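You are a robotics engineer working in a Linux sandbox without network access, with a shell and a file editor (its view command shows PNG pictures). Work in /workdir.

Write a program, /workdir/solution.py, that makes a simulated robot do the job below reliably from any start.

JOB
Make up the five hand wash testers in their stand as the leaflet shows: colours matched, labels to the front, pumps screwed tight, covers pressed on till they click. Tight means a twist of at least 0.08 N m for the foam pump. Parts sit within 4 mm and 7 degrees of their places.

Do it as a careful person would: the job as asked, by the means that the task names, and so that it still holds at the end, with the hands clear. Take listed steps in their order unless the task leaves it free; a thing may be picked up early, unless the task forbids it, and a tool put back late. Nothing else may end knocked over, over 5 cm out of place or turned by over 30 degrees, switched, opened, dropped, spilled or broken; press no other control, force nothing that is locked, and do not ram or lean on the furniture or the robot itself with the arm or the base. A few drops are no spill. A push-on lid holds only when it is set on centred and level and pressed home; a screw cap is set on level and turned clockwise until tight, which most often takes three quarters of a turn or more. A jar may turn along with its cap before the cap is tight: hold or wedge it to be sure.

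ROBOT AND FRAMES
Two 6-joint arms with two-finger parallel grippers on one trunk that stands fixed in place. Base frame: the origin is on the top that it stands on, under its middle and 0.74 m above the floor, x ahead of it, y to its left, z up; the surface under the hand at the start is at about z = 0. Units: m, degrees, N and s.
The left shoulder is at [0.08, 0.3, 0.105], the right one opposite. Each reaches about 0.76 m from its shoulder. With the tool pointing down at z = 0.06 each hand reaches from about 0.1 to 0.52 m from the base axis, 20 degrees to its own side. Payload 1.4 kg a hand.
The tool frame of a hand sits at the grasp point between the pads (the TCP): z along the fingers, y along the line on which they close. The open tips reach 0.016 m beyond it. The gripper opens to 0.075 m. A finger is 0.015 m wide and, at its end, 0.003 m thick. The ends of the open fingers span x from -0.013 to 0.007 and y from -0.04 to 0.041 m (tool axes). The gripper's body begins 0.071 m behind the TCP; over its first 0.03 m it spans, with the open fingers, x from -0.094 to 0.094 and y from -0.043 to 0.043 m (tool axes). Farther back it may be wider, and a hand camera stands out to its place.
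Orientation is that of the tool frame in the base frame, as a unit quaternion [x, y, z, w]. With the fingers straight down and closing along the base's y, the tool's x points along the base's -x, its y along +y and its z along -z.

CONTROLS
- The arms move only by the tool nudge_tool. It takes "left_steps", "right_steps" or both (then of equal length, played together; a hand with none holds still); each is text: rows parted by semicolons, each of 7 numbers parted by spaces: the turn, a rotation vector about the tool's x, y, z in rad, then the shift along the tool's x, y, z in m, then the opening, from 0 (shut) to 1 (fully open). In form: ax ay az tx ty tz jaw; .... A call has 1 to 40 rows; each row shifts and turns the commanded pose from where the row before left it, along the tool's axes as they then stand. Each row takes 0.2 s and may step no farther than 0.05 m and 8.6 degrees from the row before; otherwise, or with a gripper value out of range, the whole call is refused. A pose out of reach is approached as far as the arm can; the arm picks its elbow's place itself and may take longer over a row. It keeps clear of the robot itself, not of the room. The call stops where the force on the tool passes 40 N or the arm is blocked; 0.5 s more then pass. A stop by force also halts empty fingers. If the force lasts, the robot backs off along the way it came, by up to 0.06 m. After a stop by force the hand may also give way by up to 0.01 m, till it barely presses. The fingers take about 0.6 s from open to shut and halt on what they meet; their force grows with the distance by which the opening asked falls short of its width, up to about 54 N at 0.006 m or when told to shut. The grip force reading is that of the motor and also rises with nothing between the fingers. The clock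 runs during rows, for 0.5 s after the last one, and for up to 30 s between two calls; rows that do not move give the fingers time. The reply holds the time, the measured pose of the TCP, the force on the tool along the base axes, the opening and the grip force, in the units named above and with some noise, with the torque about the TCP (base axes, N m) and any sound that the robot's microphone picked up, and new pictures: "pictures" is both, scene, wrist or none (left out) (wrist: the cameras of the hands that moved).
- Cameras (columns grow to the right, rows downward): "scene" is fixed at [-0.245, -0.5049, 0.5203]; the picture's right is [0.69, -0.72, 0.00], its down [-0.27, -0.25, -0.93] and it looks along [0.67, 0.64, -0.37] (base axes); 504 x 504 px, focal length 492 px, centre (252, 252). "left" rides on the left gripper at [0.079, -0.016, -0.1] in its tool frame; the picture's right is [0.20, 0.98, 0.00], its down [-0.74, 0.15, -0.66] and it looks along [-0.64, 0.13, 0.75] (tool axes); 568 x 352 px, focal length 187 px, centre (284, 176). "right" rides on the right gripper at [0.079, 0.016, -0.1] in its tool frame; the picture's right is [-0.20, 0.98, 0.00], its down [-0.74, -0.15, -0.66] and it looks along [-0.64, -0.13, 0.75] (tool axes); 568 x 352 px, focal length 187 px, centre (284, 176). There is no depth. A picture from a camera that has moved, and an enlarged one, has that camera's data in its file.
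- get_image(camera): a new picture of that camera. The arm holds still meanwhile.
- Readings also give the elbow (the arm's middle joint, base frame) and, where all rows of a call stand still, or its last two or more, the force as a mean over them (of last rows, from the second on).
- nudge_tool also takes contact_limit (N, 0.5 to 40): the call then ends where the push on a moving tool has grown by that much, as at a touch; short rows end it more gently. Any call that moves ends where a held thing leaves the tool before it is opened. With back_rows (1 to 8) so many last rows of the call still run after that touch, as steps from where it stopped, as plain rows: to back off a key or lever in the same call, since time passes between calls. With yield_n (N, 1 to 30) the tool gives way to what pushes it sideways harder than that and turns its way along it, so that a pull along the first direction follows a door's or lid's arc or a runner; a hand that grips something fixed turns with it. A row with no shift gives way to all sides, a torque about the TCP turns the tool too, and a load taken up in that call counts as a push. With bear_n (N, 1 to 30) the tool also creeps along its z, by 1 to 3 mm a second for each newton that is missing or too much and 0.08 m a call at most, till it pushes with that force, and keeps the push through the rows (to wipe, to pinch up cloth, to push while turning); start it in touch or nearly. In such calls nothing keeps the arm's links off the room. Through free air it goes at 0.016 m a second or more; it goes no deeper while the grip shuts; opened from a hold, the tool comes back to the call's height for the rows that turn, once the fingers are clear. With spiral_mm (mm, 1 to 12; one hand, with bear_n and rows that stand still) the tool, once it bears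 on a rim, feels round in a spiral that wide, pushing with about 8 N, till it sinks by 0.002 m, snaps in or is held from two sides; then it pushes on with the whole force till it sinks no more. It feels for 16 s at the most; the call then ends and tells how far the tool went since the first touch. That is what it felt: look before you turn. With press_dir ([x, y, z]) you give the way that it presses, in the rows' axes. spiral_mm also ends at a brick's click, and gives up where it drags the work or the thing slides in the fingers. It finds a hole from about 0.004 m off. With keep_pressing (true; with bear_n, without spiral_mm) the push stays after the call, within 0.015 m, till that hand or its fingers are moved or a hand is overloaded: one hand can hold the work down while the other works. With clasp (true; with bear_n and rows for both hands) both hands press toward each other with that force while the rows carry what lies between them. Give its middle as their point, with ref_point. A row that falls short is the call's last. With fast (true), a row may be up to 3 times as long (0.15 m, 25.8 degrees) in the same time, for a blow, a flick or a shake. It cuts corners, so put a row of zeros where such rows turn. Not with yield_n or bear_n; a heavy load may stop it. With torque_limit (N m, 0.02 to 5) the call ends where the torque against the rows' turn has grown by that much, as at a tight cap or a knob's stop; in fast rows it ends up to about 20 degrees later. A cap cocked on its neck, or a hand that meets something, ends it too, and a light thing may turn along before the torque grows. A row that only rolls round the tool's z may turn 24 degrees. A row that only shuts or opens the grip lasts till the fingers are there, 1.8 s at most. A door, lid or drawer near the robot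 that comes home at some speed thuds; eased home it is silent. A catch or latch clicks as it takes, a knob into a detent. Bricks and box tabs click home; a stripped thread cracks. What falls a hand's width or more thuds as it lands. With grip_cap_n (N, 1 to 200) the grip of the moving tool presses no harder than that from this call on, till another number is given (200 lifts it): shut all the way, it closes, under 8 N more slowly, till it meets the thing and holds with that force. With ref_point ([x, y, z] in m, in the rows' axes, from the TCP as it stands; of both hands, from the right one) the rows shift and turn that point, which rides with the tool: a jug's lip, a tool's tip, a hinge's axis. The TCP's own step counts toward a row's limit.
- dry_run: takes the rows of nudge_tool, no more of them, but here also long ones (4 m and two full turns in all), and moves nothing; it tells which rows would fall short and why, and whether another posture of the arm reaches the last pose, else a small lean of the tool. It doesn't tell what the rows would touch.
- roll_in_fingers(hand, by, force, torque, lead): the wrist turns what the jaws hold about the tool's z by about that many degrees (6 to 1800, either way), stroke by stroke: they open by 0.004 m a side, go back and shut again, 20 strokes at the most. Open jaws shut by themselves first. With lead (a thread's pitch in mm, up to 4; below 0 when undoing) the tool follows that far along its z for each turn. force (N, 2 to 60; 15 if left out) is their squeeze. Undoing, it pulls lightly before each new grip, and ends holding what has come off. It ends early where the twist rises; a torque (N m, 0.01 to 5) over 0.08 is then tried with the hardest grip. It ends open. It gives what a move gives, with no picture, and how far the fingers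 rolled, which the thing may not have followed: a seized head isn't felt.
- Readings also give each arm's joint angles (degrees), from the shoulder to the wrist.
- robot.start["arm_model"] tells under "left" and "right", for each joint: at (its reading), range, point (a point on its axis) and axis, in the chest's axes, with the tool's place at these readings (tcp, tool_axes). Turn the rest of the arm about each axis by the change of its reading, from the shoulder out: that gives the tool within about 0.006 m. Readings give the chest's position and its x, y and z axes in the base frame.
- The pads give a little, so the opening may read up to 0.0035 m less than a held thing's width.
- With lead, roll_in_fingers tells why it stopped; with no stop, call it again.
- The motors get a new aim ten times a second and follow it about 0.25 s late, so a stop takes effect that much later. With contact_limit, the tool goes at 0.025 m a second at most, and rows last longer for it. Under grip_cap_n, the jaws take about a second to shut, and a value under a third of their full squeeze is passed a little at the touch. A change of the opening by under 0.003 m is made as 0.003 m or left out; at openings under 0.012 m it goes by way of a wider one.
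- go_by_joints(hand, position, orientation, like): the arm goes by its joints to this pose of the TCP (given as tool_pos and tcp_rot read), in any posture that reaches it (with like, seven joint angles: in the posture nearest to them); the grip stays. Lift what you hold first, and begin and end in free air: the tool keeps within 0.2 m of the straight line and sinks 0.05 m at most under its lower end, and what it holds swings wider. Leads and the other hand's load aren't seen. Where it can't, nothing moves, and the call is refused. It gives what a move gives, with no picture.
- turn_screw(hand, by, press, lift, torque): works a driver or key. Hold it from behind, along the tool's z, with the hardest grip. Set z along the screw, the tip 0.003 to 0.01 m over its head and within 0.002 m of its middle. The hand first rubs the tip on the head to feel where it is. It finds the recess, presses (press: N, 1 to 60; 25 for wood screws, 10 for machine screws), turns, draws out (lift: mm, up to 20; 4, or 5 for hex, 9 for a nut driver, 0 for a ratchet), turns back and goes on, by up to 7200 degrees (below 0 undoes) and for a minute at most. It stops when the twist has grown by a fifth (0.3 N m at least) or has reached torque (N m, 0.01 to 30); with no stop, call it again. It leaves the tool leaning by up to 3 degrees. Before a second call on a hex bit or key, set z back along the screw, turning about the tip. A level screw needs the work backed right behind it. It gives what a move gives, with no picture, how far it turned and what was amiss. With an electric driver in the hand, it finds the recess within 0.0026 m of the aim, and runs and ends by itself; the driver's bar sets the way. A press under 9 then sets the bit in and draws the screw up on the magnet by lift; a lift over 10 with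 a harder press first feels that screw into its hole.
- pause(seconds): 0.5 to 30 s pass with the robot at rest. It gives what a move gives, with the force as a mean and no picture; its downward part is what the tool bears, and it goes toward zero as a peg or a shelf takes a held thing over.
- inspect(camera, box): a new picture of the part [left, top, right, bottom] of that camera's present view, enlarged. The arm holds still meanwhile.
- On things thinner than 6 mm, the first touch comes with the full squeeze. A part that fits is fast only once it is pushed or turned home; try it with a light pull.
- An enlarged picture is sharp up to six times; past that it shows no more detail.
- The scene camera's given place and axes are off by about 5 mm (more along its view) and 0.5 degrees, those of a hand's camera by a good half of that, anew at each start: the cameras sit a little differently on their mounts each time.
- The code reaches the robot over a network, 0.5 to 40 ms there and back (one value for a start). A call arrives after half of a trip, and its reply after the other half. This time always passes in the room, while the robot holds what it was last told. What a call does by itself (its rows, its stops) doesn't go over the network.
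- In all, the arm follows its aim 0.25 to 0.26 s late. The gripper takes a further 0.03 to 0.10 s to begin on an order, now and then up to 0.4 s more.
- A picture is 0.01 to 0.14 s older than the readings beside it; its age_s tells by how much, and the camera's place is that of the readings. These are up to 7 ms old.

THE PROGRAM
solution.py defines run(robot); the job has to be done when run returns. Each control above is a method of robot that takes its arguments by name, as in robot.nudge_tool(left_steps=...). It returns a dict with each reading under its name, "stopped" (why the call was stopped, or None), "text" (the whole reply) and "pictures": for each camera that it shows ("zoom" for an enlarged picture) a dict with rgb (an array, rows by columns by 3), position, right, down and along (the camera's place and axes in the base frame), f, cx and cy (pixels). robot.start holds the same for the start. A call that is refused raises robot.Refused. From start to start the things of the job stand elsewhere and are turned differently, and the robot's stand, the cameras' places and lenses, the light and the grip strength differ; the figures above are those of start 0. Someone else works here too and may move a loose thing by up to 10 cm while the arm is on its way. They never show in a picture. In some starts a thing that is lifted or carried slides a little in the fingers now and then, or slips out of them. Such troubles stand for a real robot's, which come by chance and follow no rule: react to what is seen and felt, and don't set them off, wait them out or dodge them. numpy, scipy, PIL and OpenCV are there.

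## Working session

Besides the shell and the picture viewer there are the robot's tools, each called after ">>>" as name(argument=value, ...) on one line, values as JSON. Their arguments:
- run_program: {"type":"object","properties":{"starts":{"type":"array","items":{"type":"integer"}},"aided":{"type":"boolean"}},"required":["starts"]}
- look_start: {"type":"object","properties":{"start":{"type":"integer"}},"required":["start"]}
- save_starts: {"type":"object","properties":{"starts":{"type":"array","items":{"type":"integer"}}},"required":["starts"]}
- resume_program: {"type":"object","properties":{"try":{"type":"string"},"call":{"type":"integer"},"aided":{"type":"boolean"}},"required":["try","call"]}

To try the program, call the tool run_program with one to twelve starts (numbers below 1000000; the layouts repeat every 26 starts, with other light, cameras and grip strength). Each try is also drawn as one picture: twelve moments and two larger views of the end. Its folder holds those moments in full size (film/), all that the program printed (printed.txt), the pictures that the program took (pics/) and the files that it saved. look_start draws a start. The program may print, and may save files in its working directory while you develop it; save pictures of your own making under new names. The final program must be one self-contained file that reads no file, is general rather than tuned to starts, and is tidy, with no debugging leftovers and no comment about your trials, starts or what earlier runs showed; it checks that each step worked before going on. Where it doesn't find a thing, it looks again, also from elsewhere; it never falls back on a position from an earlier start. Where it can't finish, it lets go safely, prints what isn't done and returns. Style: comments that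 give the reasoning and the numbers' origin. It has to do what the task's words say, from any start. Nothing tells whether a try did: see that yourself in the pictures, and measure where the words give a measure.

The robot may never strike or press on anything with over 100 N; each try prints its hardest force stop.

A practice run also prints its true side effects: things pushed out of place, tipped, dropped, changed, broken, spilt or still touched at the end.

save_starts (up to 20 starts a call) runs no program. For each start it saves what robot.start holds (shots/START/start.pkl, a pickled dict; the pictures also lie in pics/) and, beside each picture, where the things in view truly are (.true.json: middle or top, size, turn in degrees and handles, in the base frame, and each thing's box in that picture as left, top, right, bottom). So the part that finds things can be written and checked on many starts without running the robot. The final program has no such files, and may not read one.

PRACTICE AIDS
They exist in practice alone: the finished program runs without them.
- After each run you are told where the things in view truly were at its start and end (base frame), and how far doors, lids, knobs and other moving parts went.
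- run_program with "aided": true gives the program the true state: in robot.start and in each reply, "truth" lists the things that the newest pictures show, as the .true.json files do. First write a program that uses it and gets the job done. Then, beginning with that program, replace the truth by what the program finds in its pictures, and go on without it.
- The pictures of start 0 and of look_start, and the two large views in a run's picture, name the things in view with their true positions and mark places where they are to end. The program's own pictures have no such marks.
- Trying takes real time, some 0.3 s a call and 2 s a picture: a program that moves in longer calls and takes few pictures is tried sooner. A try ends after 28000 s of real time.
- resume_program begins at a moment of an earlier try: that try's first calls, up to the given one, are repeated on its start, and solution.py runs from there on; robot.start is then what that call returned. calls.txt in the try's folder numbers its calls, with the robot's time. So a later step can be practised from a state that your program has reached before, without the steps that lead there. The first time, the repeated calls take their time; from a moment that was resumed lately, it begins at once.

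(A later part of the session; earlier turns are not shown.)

View /workdir/runs/041_start1015/film.png

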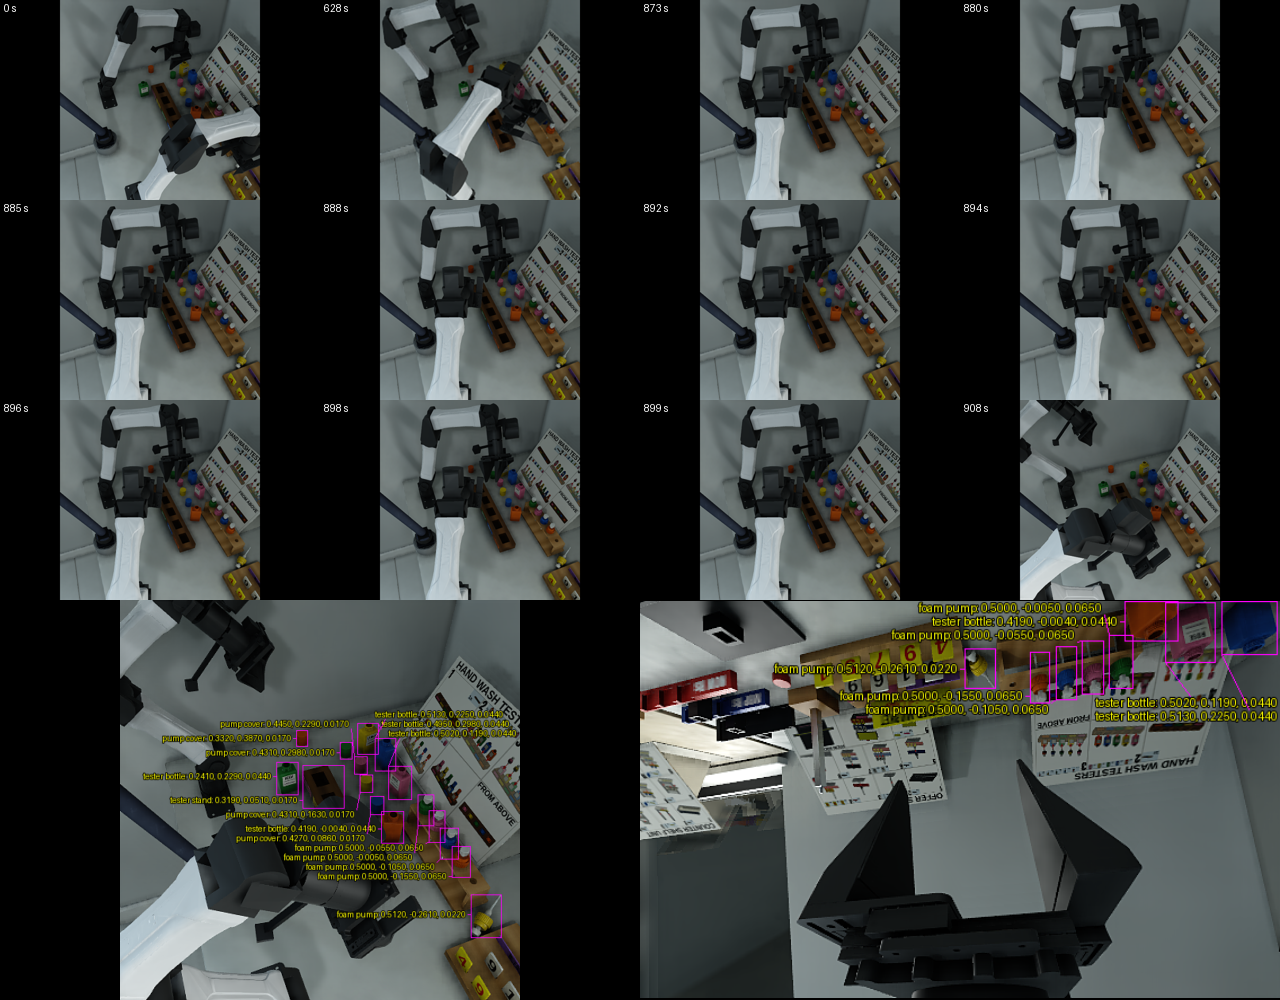

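```bash
cd /workdir; wc -l src/*.py; head -c 5000 runs/041_start1015/trace.txt
```

```text
   126 src/10_geom.py
   196 src/20_shapes.py
   189 src/30_picture.py
    81 src/40_chain.py
   186 src/50_belief.py
   260 src/60_arm.py
   173 src/70_search.py
   291 src/75_world.py
   323 src/80_plan.py
   191 src/85_survey.py
   140 src/90_handle.py
   173 src/95_job.py
  2329 total
   26s c18    shift left [207.4, 299.3, 299.2]
   42s c31 SURVEY ['orange cover'] wall 446.6 cpu 112
   42s c33   RELOCATE stand 0.0 False
   42s c33   MOVED pink bottle False 0.0 0.0 0.0 / 0.0 0.0 0.0 [26.  0.] 
   42s c33   MOVED yellow bottle False 0.0 0.0 0.0 / 0.0 0.0 0.0 [19.  0.] 
   42s c33   MOVED blue bottle False 0.0 0.0 0.0 / 0.0 0.0 0.0 [14.  0.] 
   42s c33   MOVED orange bottle False 0.0 0.0 0.0 / 0.0 0.0 0.0 [35.  0.] 
   42s c33   MOVED pink cover False 0.0 0.0 0.0 / 0.0 0.0 0.0 [13.  0.] 
   42s c33   MOVED yellow cover False 0.0 0.0 0.0 / 0.0 0.0 0.0 [14.  0.] 
   42s c33   MOVED green cover False 0.0 0.0 0.0 / 0.0 0.0 0.0 [13.  0.] 
   42s c33   MOVED blue cover False 0.0 0.0 0.0 / 0.0 0.0 0.0 [15.  0.] 
   42s c33   MOVED pink pump False 0.0 0.0 0.0 / 0.0 0.0 0.0 [13.  0.] 
   42s c33   MOVED green pump False 0.0 0.0 0.0 / 0.0 0.0 0.0 [14.  0.] 
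   42s c33   MOVED blue pump False 0.0 0.0 0.0 / 0.0 0.0 0.0 [16.  0.] 
   42s c33   MOVED orange pump False 0.0 0.0 0.0 / 0.0 0.0 0.0 [16.  0.] 
   86s c36    shift left [383.0, 300.4, 270.6]
  102s c41    shift right [178.7, -29.0, 360.6]
  106s c44   RELOCATE stand 0.0 False
  106s c44   MOVED green bottle False 0.0 0.0 0.0 / 0.0 0.0 0.0 [40.  0.] 
  138s c46    shift left [377.2, 169.3, 270.8]
  177s c51    shift right [179.9, -29.7, 270.5]
  180s c54   RELOCATE stand 0.0 True
  180s c54 !! follow_up the stand has been moved
  180s c56   RELOCATE stand 0.0 True
  180s c56 !! follow_up the stand has been moved
  180s c57   RELOCATE stand 0.01 True
  180s c57 !! follow_up the stand has been moved
  180s c59   RELOCATE stand 0.0 True
  180s c59 !! follow_up the stand has been moved
  180s c60   RELOCATE stand 0.0 True
  180s c60 !! follow_up the stand has been moved
  180s c62   RELOCATE stand 0.0 False
  199s c66   MOVED blue bottle False 0.0 0.0 0.0 / 0.0 0.0 0.0 [46.  0.] 
  219s c69   RELOCATE stand 0.0 False
  256s c72   RELOCATE stand 0.0 False
  256s c72   MOVED green cover False 0.0 0.0 0.0 / 0.0 0.0 0.0 [16.  0.] 
  425s c86    shift right [179.9, -31.1, 359.7]
  429s c89   RELOCATE stand 0.0 False
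  463s c92   MOVED green bottle False 0.0 0.0 0.0 / 0.0 0.0 0.0 [34.  0.] 
  497s c95   RELOCATE stand 0.0 False
  497s c95   MOVED orange bottle False 0.0 0.0 0.0 / 0.0 0.0 0.0 [34.  0.] 
  497s c95   MOVED pink pump False 0.0 0.0 0.0 / 0.0 0.0 0.0 [16.  0.] 
  665s c110   FLIP pink bottle -1.0 
  699s c113 LOOKED ROUND from 60 ['pink bottle', 'yellow bottle', 'green bottle', 'orange bottle', 'pink cover', 'yellow cover', 'green cover', 'blue cover', 'orange cover', 'pink pump', 'green pump', 'blue pump', 'orange pump'] [] [('pink bottle', True, [489.5, 117.1, -0.1], 0, ''), ('yellow bottle', False, [481.1, 295.6, -0.0], 0, ''), ('green bottle', False, [200.7, 273.7, 11.8], 14, ''), ('orange bottle', True, [408.2, -7.0, -0.0], 0, ''), ('pink cover', False, [431.0, 227.0, -0.1], 0, ''), ('yellow cover', True, [417.8, 159.8, -0.0], 0, ''), ('green cover', True, [416.6, 295.4, -0.1], 0, ''), ('blue cover', True, [414.5, 83.0, -0.0], 0, ''), ('orange cover', False, [0.0, 0.0, 0.0], 0, ''), ('pink pump', True, [490.8, -57.2, 13.9], 0, ''), ('green pump', True, [487.8, -7.2, 13.7], 1, ''), ('blue pump', True, [490.1, -106.9, 13.9], 1, ''), ('orange pump', True, [491.3, -157.6, 13.4], 0, '')]
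  699s c113 TAKE blue bottle left cost 0.1 w 32 tilt 0 lean 0 facing 259.5 [498.6, 223.2, -0.1] 
  734s c115    shift right [179.3, -30.4, 270.7]
  740s c125   RELOCATE blue bottle 0.08 False
  740s c125   MOVED blue bottle False 0.0 0.0 0.0 / 0.0 0.0 0.0 [294.  24.] 
  740s c125 !! take the blue bottle is not as it was
  740s c127   RELOCATE stand 0.0 False
  747s c131   MOVED yellow cover False 0.0 0.0 0.0 / 0.0 0.0 0.0 [20.  0.] 
  747s c131   MOVED green cover False 0.0 0.0 0.0 / 0.0 0.0 0.0 [17.  0.] 
  747s c131   MOVED blue cover False 0.0 0.0 0.0 / 0.0 0.0 0.0 [23.  0.] 
  747s c131   MOVED green pump False 0.0 0.0 0.0 / 0.0 0.0 0.0 [24.  0.] 
  770s c137   MOVED pink bottle False 0.0 0.0 0.0 / 0.0 0.0 0.0 [34.  0.] 
  770s c137   MOVED orange bottle False 0.0 0.0 0.0 / 0.0 0.0 0.0 [22.  2.] 
  794s c140   RELOCATE stand 0.0 False
  794s c140   MOVED pink pump False 0.0 0.0 0.0 / 0.0 0.0 0.0 [17.  0.] 
  794s c140   MOVED blue pump False 0.0 0.0 0.0 / 0.0 0.0 0.0 [15.  0.] 
  794s c140   MOVED orange pump False 0.0 0.0 0.0 / 0.0 0.0 0.0 [15.  0.] 
  866s c146   RELOCATE stand 0.0 True
  866s c146 !! follow_up the stand has been moved
  866s c147   RELOCATE stand 0.0 True
  866s c147 !! follow_up the stand has been moved
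  866s c149   RELOCATE stand 0.0 True
  866s c149 !! follow_up the stand has been moved
  866s c150   RELOCATE stand 0.09 True
  866s c150 !! follow_up the stand has been moved
  866s c152   RELOCATE stand 0.0 True
  866s c152 !! follow_up the stand has been moved
  866s c153   RELOCATE stand 0.0 True
  866s c153 !! follow_up the stand has been moved
  866s c155   RELOCATE stand 0.0 True
  866s c155 !! follow_up the stand has been move
```

```bash
cd /workdir; cat src/85_survey.py src/75_world.py
```

```text
# ---------------------------------------------------------------- looking round

# Left hand's x, y, z, heading and tilt; mirrored for the right. They lie above all the parts. The first four
# see the whole top between them, and turn the wrist enough to tell its joints' offsets apart.
LOOKOUTS = [(0.24, 0.24, 0.23, 0, 0), (0.35, 0.27, 0.3, -120, -30), (0.3, 0.03, 0.28, 40, -30), (0.2, 0.03, 0.3, 0, -20),
            (0.38, 0.3, 0.22, 0, 20), (0.27, 0.3, 0.25, 100, 0), (0.36, 0.08, 0.24, -90, -10), (0.3, 0.2, 0.28, -150, -10)]
PARKED = (0.21, 0.30, 0.30, 0, 40)


class Surveyor:
    """Moves the arms about to find the things."""

    def __init__(self, robot):
        self.world = World(robot)
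        self.planner = Planner(self.world)
        self.belief, self.arms = self.world.belief, self.world.arms
        self.parked = {arm: arm.eased(own_side(arm, *PARKED)) for arm in self.arms}
        self.lookouts = [(arm, arm.eased(own_side(arm, *view))) for view in LOOKOUTS for arm in self.arms]

    def shift(self, arm, choices):
        """Takes an arm round the other one to the first of these readings that it can get to."""
        for q in choices:
            way = [] if np.array_equal(q, arm.q) else self.planner.route(arm, q, arm.partner.body)
            if way:
                arm.go(way)
            if way is not None:
                return bool(way)
        raise Trouble(f"the {arm.side} arm can't get out of the way")

    def park(self, arm):
        self.shift(arm, [self.parked[arm]])

    def travel(self, arm, path, part=None, frame=None):
        """Takes an arm to the first of the readings, with the other one clear of them all and watching the part."""
        way = self.planner.route(arm, path[0]) if arm.chain.room(np.array(path)).min() > 0 else None
        if way is None:
            raise Trouble(f"the {arm.side} arm has no clear way")
        if self.shift(arm.partner, self.planner.perches(arm, way + list(path), part, frame)) and part:
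            self.look(arm.partner)
        arm.go(way, then=path)

    def view_from(self, arm, q):
        """A picture from a lookout, or from where the arm has got to if its way there fails."""
        try:
            self.travel(arm, [q])
        except Trouble as trouble:
            print(trouble)
        return self.world.shoot(arm)

    def look(self, arm, wanted=None):
        """Corrects the belief by a hand's whole picture, which also shows whether things have been moved,
        and by the other cameras' close views of a part that it is after."""
        world = self.world
        world.allow_for_touches(wanted)
        pictures = [world.shoot(arm)]
        if wanted:
            pictures += world.close_views([arm.partner, None], grown(wanted, 15 * MM))
        world.follow_up(pictures, world.fit(*pictures), wanted)
        world.read_faces(*pictures)

    def close_ups(self, arm, part):
        """Enlarged pictures of a part and of where it may get to. One camera judges distance badly, so all three are used."""
        self.world.allow_for_touches()
        near_goal = size(gap(part.frame, part.goal)[:3]) < 0.1
        frames = [part.frame, part.goal if near_goal else shifted(part.frame, -UP * SLIDE)]
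        return self.world.close_views([arm, arm.partner, None], np.vstack([place(T, part.shape.corners) for T in frames]))

    def examine(self, arm, part):
        """Corrects the belief by close views of a part, and tells how much of its outline they show."""
        pictures = self.close_ups(arm, part)
        if not pictures:
            return 0.0
        share = self.fit_in_hand(arm, pictures) if part is arm.held else share_met(self.world.fit(*pictures)[part])
        self.world.read_faces(*pictures)
        return share

    def fit_in_hand(self, arm, pictures):
        """A held part can slide along the pads and swing between them: it has, if that fits clearly better."""
        part, belief = arm.held, self.belief
        # One that is part way into something is hardly free to swing, and less of it shows.
        trust = 0.5 if self.planner.rise(part, part.frame) > HOVER else 0.8

        def trials():
            yield part.state, 0.5, 1.0
            if best[0] < 0.6:
                yield part.state, 4, 0.85
            if best[0] < 0.5:
                for frame in likeliest(part, arm.frame @ slid(part.state), pictures, self.world.known(part), 4):
                    yield inverse(arm.frame) @ frame, 4, trust

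        saved, best = belief.save(), (-1, None)
        for part.state, amount, discount in trials():
            belief.doubt(part, np.array([1, 0.2, 1]) * amount, np.array([0.4, 1.6, 0.4]) * amount, arm.frame @ pose(PAD))
            best = max(best, (discount * share_met(self.world.fit(*pictures)[part]), belief.save()), key=FIRST)
            belief.restore(saved)
        belief.restore(best[1])
        return best[0]

    def seen_on_base(self, arm, part, height, least):
        """Whether close views show a part on its base, about this high over its seat. If not, it is lost."""
        world, level = self.world, pose(UP * height)
        world.stack(part, level)
        pictures = self.close_ups(arm, part)
        saved, best = self.belief.save(), (-1, None)
        for posture in [level, *COCKED] if part.kind is PUMPS and height > THREAD / 2 else [level]:
            if best[0] < 0.65:
                world.stack(part, posture)
                best = max(best, (share_met(world.fit(*pictures)[part]), self.belief.save()), key=FIRST)
                self.belief.restore(saved)
        self.belief.restore(best[1])
        # Lower than its seat it can't be, unless the base is not where it is taken to be.
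        if best[0] > least and gap(part.goal, part.frame)[2] > -5 * MM:
            world.read_faces(*pictures)
        else:
            self.belief.restore(saved)
            world.lose(part)
        return part.found

    def first_survey(self):
        world = self.world
        first = world.robot.start["pictures"]
        pictures = [world.develop(first["scene"])]
        for arm in self.arms:
            # The fingers' outline tells where the camera sits on the hand.
            pictures.append(world.develop(first[arm.side], arm))
            self.belief.fit(pictures[-1:], arm.fingers, [])
        for arm in self.arms:
            arm.follow([arm.eased(shifted(arm.frame, (-0.02, 0, 0.09))), self.parked[arm]])
        for arm in self.arms:
            pictures += [self.view_from(arm, q) for each, q in self.lookouts[:8] if each is arm]
            # The right arm stays at its last lookout, where it hides least from the scene camera.
            if arm.side == "left":
                self.park(arm)
        pictures.append(world.shoot())
        world.find_stand(pictures[:1] + pictures[3:])
        for arm, q in self.lookouts[8:]:
            if not world.stand.found:
                pictures.append(self.view_from(arm, q))
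                world.find_stand(pictures[-1:])
        if not world.stand.found:
            raise Trouble("the stand is not to be seen")
        # What is plain to see comes first, so that a doubtful match can't take another part's paint.
        for least, ways in ((0.6, 1), (0.55, 2), (0.4, 2), (None, None)):
            stills = []
            for picture in pictures:
                world.recall(picture)
                world.fit(picture)
                world.read_faces(picture)
                stills.append(picture.still())
            world.count_pockets(stills)
            for part in world.parts:
                if least and not part.found:
                    world.find(part, stills, least, ways)
            if least and not world.rack.found:
                world.find_rack(stills)
            self.planner.fence_in(stills)
        return stills

    def look_round(self):
        """Looks from one place after another until no part is missing and each standing bottle's front is known."""
        world, stills = self.world, []

        def open_questions():
            return [part for part in world.parts if not part.sought
                    and (not part.found or (part.kind is BOTTLES and part.upright and part.facing < 1.5))]

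        if not open_questions():
            return
        near = open_questions()[0].frame[:3, 3]
        views = sorted(self.lookouts, key=lambda view: size(view[0].forward(view[1])[:2, 3] - near[:2]))
        for arm, q in [(None, None)] + [(arm, None) for arm in self.arms] + views:
            picture = world.shoot(arm) if q is None else self.view_from(arm, q)
            world.follow_up([picture], world.fit(picture), None)
            world.read_faces(picture)
            stills.append(picture.still())
            # The fewer the pictures, the better a match has to be.
            for part in open_questions():
                if not part.found and len(stills) > 2:
                    self.search(arm, part, stills, max(0.7 - 0.025 * len(stills), 0.4))
            if not open_questions():
                return
        for part in open_questions():
            part.sought = True

    def search(self, arm, part, stills, least):
        """Looks for a missing part in the pictures. One that was lost over its seat may well have fallen into it."""
        if part.moves and size(gap(part.frame, part.goal)[:2]) < 0.05:
            if any(self.seen_on_base(arm, part, part.kind.gates[-1, 0] * share, least) for share in (0.8, 0.2)):
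                return
        self.world.find(part, stills, least, 3 if len(stills) > 4 else 2)
        self.world.read_faces(*stills)
# ---------------------------------------------------------------- the work top as seen

TURN_ABOUT = standing(0, 0, 0, math.pi)
END_OVER = pose(COVER_TOP, rot((math.pi, 0, 0)))


def patch(xs, y, zs):
    return np.array([(x, y, z) for x in xs for z in zs]) * MM


def grown(thing, margin):
    """The corners of a box round a thing, with a margin."""
    return place(thing.frame, list(itertools.product(*zip(thing.shape.low - margin, thing.shape.high + margin))))


class World:
    """The robot, the things of the job, and all looking at them."""

    def __init__(self, robot):
        self.robot, self.belief = robot, Belief()
        first = robot.start["pictures"]
        self.balance = {name: grey_balance(data["rgb"]) for name, data in first.items()}
        self.whole = {name: Picture(data, 1) for name, data in first.items()}
        lenses = {name: picture.frame for name, picture in self.whole.items()}
        self.camera = self.belief.admit(Thing(None, lenses["scene"]), [5 * MM, 5 * MM, 8 * MM] + [0.5 * DEG] * 3)
        self.arms = [Arm(robot, side, self.belief, lenses[side]) for side in ("left", "right")]
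        self.arms[1].partner, self.arms[0].partner = self.arms
        self.stand, self.rack = Thing(STAND, np.eye(4), name="stand"), Thing(RACK, np.eye(4), name="rack")
        self.bottles = [Part(BOTTLES, colour, self.stand) for colour in COLOURS]
        self.pumps = [Part(PUMPS, bottle.colour, bottle) for bottle in self.bottles]
        self.covers = [Part(COVERS, pump.colour, pump) for pump in self.pumps]
        self.parts, self.spots, self.surroundings = self.bottles + self.covers + self.pumps, TOP, []
        self.things = [self.belief.admit(thing, np.zeros(6)) for thing in [self.stand, self.rack] + self.parts]

    def known(self, but=None):
        return [thing for thing in self.things if thing.found and thing is not but]

    def lay(self, thing, frame, shift_mm, turn_deg):
        """Takes a thing to rest by itself at about this place. Even on the flat, a pump can have various slants."""
        self.belief.put(thing, frame)
        height, lean = (shift_mm, turn_deg) if thing.askew else (0.2, 0.15)
        self.belief.doubt(thing, (shift_mm, shift_mm, height), (lean, lean, turn_deg))
        if thing.shape is PUMP:
            slant = (1, 1, 0) if thing.upright else (0, 2.5, 0)
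            self.belief.doubt(thing, (0.5, 0.5, 0.5), slant, thing.frame @ pose(thing.kind.grip))
        thing.found = True

    def stack(self, part, posture):
        """Takes a part to be on its base, about in this posture from its seat. Only a pump can lean much there."""
        lean = 4 if part.kind is PUMPS else 2
        self.belief.put(part, part.goal @ posture, part.base)
        self.belief.doubt(part, (0.6, 0.6, 3), (lean, lean, 0) if part.kind.round else (0.7, 0.7, 1.5))
        part.found, part.askew = True, False

    def lose(self, part):
        self.belief.attach(part, None)
        part.found = part.fast = False

    def allow_for_touches(self, wanted=None):
        """Any touch can shift the stand a little, and the part that a hand is after."""
        self.belief.doubt(self.stand, (0.4, 0.4, 0.01), (0.01, 0.01, 0.15))
        if wanted and wanted.parent is None:
            self.belief.doubt(wanted, (1, 1, 0.02), (0.02, 0.02, 1.5))

    # ---- pictures

    def shoot(self, arm=None, focus=None):
        """A picture from a hand or from the scene camera; with a focus, enlarged to just hold these points."""
        name = arm.side if arm else "scene"
        if focus is None:
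            return self.develop(self.robot.get_image(camera=name)["pictures"][name], arm)
        whole = self.mount(self.whole[name], arm)
        pixels = np.clip(whole.project(focus)[0], 0, whole.extent)
        half = whole.extent / 2 * np.clip(1.15 * (np.ptp(pixels, axis=0) / whole.extent).max(), 1 / 6, 0.9)
        middle = np.clip((pixels.max(0) + pixels.min(0)) / 2, half, whole.extent - half)
        box = np.round(np.r_[middle - half, middle + half]).astype(int).tolist()
        return self.develop(self.robot.inspect(camera=name, box=box)["pictures"]["zoom"], arm)

    def close_views(self, eyes, focus):
        """Enlarged pictures of some points from each hand, or the scene camera (None), that can see a part of them."""
        wholes = [self.mount(self.whole[arm.side if arm else "scene"], arm) for arm in eyes]
        return [self.shoot(arm, focus) for arm, whole in zip(eyes, wholes) if whole.sees(focus).mean() > 0.1]

    def develop(self, data, arm=None):
        return self.mount(Picture(data, self.balance[arm.side if arm else "scene"]), arm)

    def mount(self, picture, arm):
        """Ties a picture to its camera as that now stands."""
        picture.camera = arm.lens if arm else self.camera
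        picture.frame, picture.replies = picture.camera.frame, [each.reply for each in self.arms]
        picture.screens = [thing for each in self.arms for thing in each.body if thing is not picture.camera]
        picture.screens += [thing for thing in self.surroundings
                            if thing.shape.distance(place(inverse(thing.frame), picture.frame[None, :3, 3]))[0] > 10 * MM]
        return picture

    def recall(self, picture):
        """Sets the arms, in the belief, as they stood for an earlier picture."""
        for arm, reply in zip(self.arms, picture.replies):
            if reply is not arm.reply:
                arm.read(reply)
        picture.frame = picture.camera.frame

    def fit(self, *pictures):
        """Corrects the belief by pictures of one moment and tells how well each thing's outline was met.

        If little fits, the first one's camera may be far off and is searched for; if that fails too,
        the pictures are not used.
        """
        things, saved = self.known(), self.belief.save()
        for search in (False, True):
            start = coarse_correction(self.belief, pictures[0], things) if search and pictures else None
            support = self.belief.fit(pictures, things, things, start)
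            if share_met(sum(support.values(), np.zeros(2))) > 0.3:
                return support
            self.belief.restore(saved)
        for picture in pictures:
            picture.frame = picture.camera.frame
        return {thing: counts * (1, 0) for thing, counts in support.items()}

    def read_faces(self, *pictures):
        """Weighs up what outlines don't tell: where the stand has its tags, a bottle its label, a cover its shut end."""
        for picture, thing in itertools.product(pictures, [self.stand] + self.bottles + self.covers):
            if thing.found:
                sign, reverse = (self.top_sign, END_OVER) if thing.shape is COVER else (self.front_sign, TURN_ABOUT)
                thing.facing += sign(picture, thing, thing.frame) - sign(picture, thing, thing.frame @ reverse)
                if thing.facing < 0:
                    self.reverse(thing, reverse)

    def paint_at(self, picture, points, look, but):
        """The paint's share at those of the points that are in view."""
        return look_up(picture.share(look), picture.project(points[picture.sees(points, self.known(but))])[0])

    def front_sign(self, picture, thing, frame):
        """Above 0 if the -y face, with the thing at frame, looks like a front; below 0 if it looks plain."""
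        to_eye = picture.frame[:3, 3] - place(frame, thing.shape.middle + (0, thing.shape.low[1], 0))
        if unit(to_eye) @ frame[:3, 1] > -0.2:
            return 0.0

        def seen(points, look):
            return self.paint_at(picture, place(frame, points), look, but=thing)

        if thing is self.stand:
            tags = [patch(x / MM + np.arange(-20, 21, 8), -34.8, (11, 23)) for x in POCKET_X.values()]
            painted = sum(seen(tag, colour).sum() for tag, colour in zip(tags, COLOURS))
            return (painted - seen(np.vstack(tags), "wood").sum()) / 30
        # Paint above and below the label shows that nothing unknown hides the face.
        border, label = (seen(patch(range(-14, 15, 7), -15.7, zs), thing.colour) for zs in ((22, 68), (36, 44, 52, 60)))
        return (1 - 2 * label).sum() / 20 if len(border) >= 3 and border.mean() > 0.6 else 0.0

    def top_sign(self, picture, cover, frame):
        """Above 0 if the upper end, with the cover at frame, is evenly lit; below 0 if it is darker inside its rim."""
        to_eye = picture.frame[:3, 3] - place(frame, COVER_TOP)
        squarely = unit(to_eye) @ frame[:3, 2]
        rings = place(frame, [ring(0, radius, n=4) + COVER_TOP for radius in (6, 10, 13, 13.7, 14.4, 15.1)])
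        paint = self.paint_at(picture, rings[3], cover.colour, but=cover) if squarely > 0.3 else []
        if len(paint) < 14 or np.mean(paint) < 0.5:
            return 0.0
        # An open end's rim is brighter than its middle by a fifth or more. A view counts fully from 1 px a mm.
        colour = np.log(np.ptp(picture.sample(picture.project(rings)[0]), axis=2) + 4)
        rim = np.median(colour[2:].max(0) - colour[:2].mean(0))
        return np.clip(0.12 - rim, -0.5, 0.15) * min(squarely * picture.f * MM / size(to_eye), 1)

    def reverse(self, thing, half_turn):
        """Gives a thing half a turn in the belief; its outline, and what rides on it, stay put."""
        for rider in self.things:
            if rider.parent is thing:
                rider.state = half_turn @ rider.state
        thing.state, thing.origin, thing.facing = thing.state @ half_turn, thing.origin @ half_turn, -thing.facing
        P, M = self.belief.P, own_axes(half_turn)
        P[thing.slot, :] = M @ P[thing.slot, :]
        P[:, thing.slot] = P[:, thing.slot] @ M.T

    # ---- searching

    def try_places(self, thing, frames, pictures, shift_mm=5, turn_deg=8):
        """Fits the thing from each of the frames. Returns the best share of its outline met, and where."""
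        saved, was_found, best = self.belief.save(), thing.found, (0.0, None)
        for frame in frames:
            self.lay(thing, frame, shift_mm, turn_deg)
            share = share_met(self.belief.fit(pictures, [thing], self.known())[thing])
            if thing.shape is PUMP and not thing.upright and not thing.askew:
                self.lay(thing, along_tube(thing.frame, pictures), 2, 2)
                share = share_met(self.belief.fit(pictures, [thing], self.known())[thing])
            best = max(best, (share, thing.frame), key=FIRST)
            self.belief.restore(saved)
        thing.found = was_found
        return best

    def spots_near(self, thing, within):
        return self.spots[np.linalg.norm((self.spots - place(thing.frame, thing.shape.middle))[:, :2], axis=1) < within]

    def find(self, part, pictures, least, ways):
        """Takes the best place for a part, if at least that share of its outline is met there.

        The ways are tried until one fits well: 1 the proper way up, 2 also lying, 3 also askew near its last place.
        """
        known, best = self.known(but=part), (least, None, False)
        for k, rest in enumerate(part.kind.rests if ways > 1 else part.kind.rests[:1]):
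            if best[0] < 0.7 or best[1] is None:
                postures = yaws(rest, 15) if k else rest[None] if part.kind.round else yaws(rest, 20, 180)
                part.askew = False
                share, frame = self.try_places(part, guesses(part, postures, pictures, known, self.spots), pictures)
                best = max(best, (share, frame, False), key=FIRST)
        if ways > 2 and best[0] < 0.7:
            part.askew = True
            share, frame = self.try_places(part, guesses_askew(part, pictures, known, self.spots_near(part, 0.35)), pictures)
            # With more freedom anything fits a little better.
            best = max(best, (0.85 * share, frame, True), key=FIRST)
        _, frame, part.askew = best
        if frame is not None:
            self.lay(part, frame, 2.5, 4)
            part.facing = 0.0

    def vacant(self, part, picture):
        """Whether the picture has a clear view of the part's place, and none of its paint is there."""
        body = part.shape.painted[0]
        points = place(part.frame, body.centre + 0.7 * (body.coarse - body.centre))
        paint = self.paint_at(picture, points, part.colour, but=part)
        return len(paint) > 0.7 * len(points) and paint.mean() < 0.15

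    def relocate(self, thing, share, pictures, within):
        """Looks near its place for a thing whose outline was poorly met. True if it now fits clearly better."""
        stills = [picture.still() for picture in pictures]
        turned_by = [0] if thing.shape in (PUMP, COVER) and thing.upright else range(-40, 41, 5)
        postures = np.array([standing(0, 0, 0, a * DEG) for a in turned_by]) @ shifted(thing.frame, -thing.frame[:3, 3] * (1, 1, 0))
        frames = guesses(thing, postures, stills, self.known(but=thing), self.spots_near(thing, within))
        saved = self.belief.save()
        frame = self.try_places(thing, [thing.frame] + frames, stills)[1]
        if frame is not None:
            self.lay(thing, frame, 3, 4)
            if share_met(self.fit(*pictures)[thing], 5) > max(0.45, share + 0.12):
                return True
        self.belief.restore(saved)
        return False

    def follow_up(self, pictures, support, wanted):
        """Deals with loose things that are not where they were. Someone may have moved one by 10 cm."""
        for thing, counts in support.items():
            share, before = share_met(counts, 5), thing.frame
            if thing in (self.stand, self.rack):
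                if share < 0.15 and counts[0] > 80 and self.relocate(thing, share, pictures, 0.12):
                    if np.abs(place(thing.frame, thing.shape.corners) - place(before, thing.shape.corners)).max() > 5 * MM:
                        raise Trouble(f"the {thing.name} has been moved")
            elif thing.parent is None and counts[0] > 8 and share < (0.5 if thing is wanted else 0.3):
                # A poor match alone may come from gloss or shade, or from something unknown in the way.
                if any(self.vacant(thing, picture) for picture in pictures) and share < 0.3:
                    thing.found = False
                elif thing is wanted and not self.relocate(thing, share, pictures, 0.04) and share < 0.15:
                    thing.found = False

    def find_stand(self, pictures):
        """Finds the stand in the picture that shows it best. That may be from a camera still degrees off."""
        saved, best = self.belief.save(), (0.0, None, None)
        for picture in pictures:
            self.recall(picture)
            before = self.belief.save()
            self.lay(self.stand, pocket_row(picture), 15, 5)
            counts = self.belief.fit([picture], [self.stand], self.known())[self.stand]
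            best = max(best, (share_met(counts, 100), self.belief.save(), picture), key=FIRST)
            self.belief.restore(before)
        self.stand.found, self.stand.facing = best[0] > 0.4, 0.0
        if self.stand.found:
            self.recall(best[2])
        self.belief.restore(best[1] if self.stand.found else saved)

    def count_pockets(self, pictures):
        """A stand that is taken to be one pocket farther along also fits fairly well: tries both ways."""
        here = self.stand.frame
        frames = [here @ pose((k * POCKET_PITCH, 0, 0)) for k in (0, -1, 1)]
        frame = self.try_places(self.stand, frames, pictures, 2, 0.5)[1]
        if size(gap(here, frame)[:3]) > POCKET_PITCH / 2:
            self.lay(self.stand, frame, 3, 1)
            self.stand.facing = 0.0

    def find_rack(self, pictures):
        """The rack lies along the pumps that hang in it; any of its five holes may be empty."""
        spots = np.array([p.frame[:3, 3] for p in self.pumps if p.found and p.upright and p.parent is None])
        if len(spots) >= 2:
            spots *= (1, 1, 0)
            along = np.linalg.svd(spots - spots.mean(0))[2][0]
            centres = [spots[0] + along * k * RACK_PITCH for k in range(-2, 3)]
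            frames = [standing(*c, math.atan2(along[1], along[0])) for c in centres
                      if np.abs((spots - c) @ along).max() < 2.5 * RACK_PITCH]
            share, frame = self.try_places(self.rack, frames, pictures, 3, 1.5)
            if share > 0.25:
                self.lay(self.rack, frame, 2, 1)


def share_met(counts, discount=15):
    """The share of an outline that was met by edges; a short outline counts for less."""
    return counts[1] / (counts[0] + discount)
```

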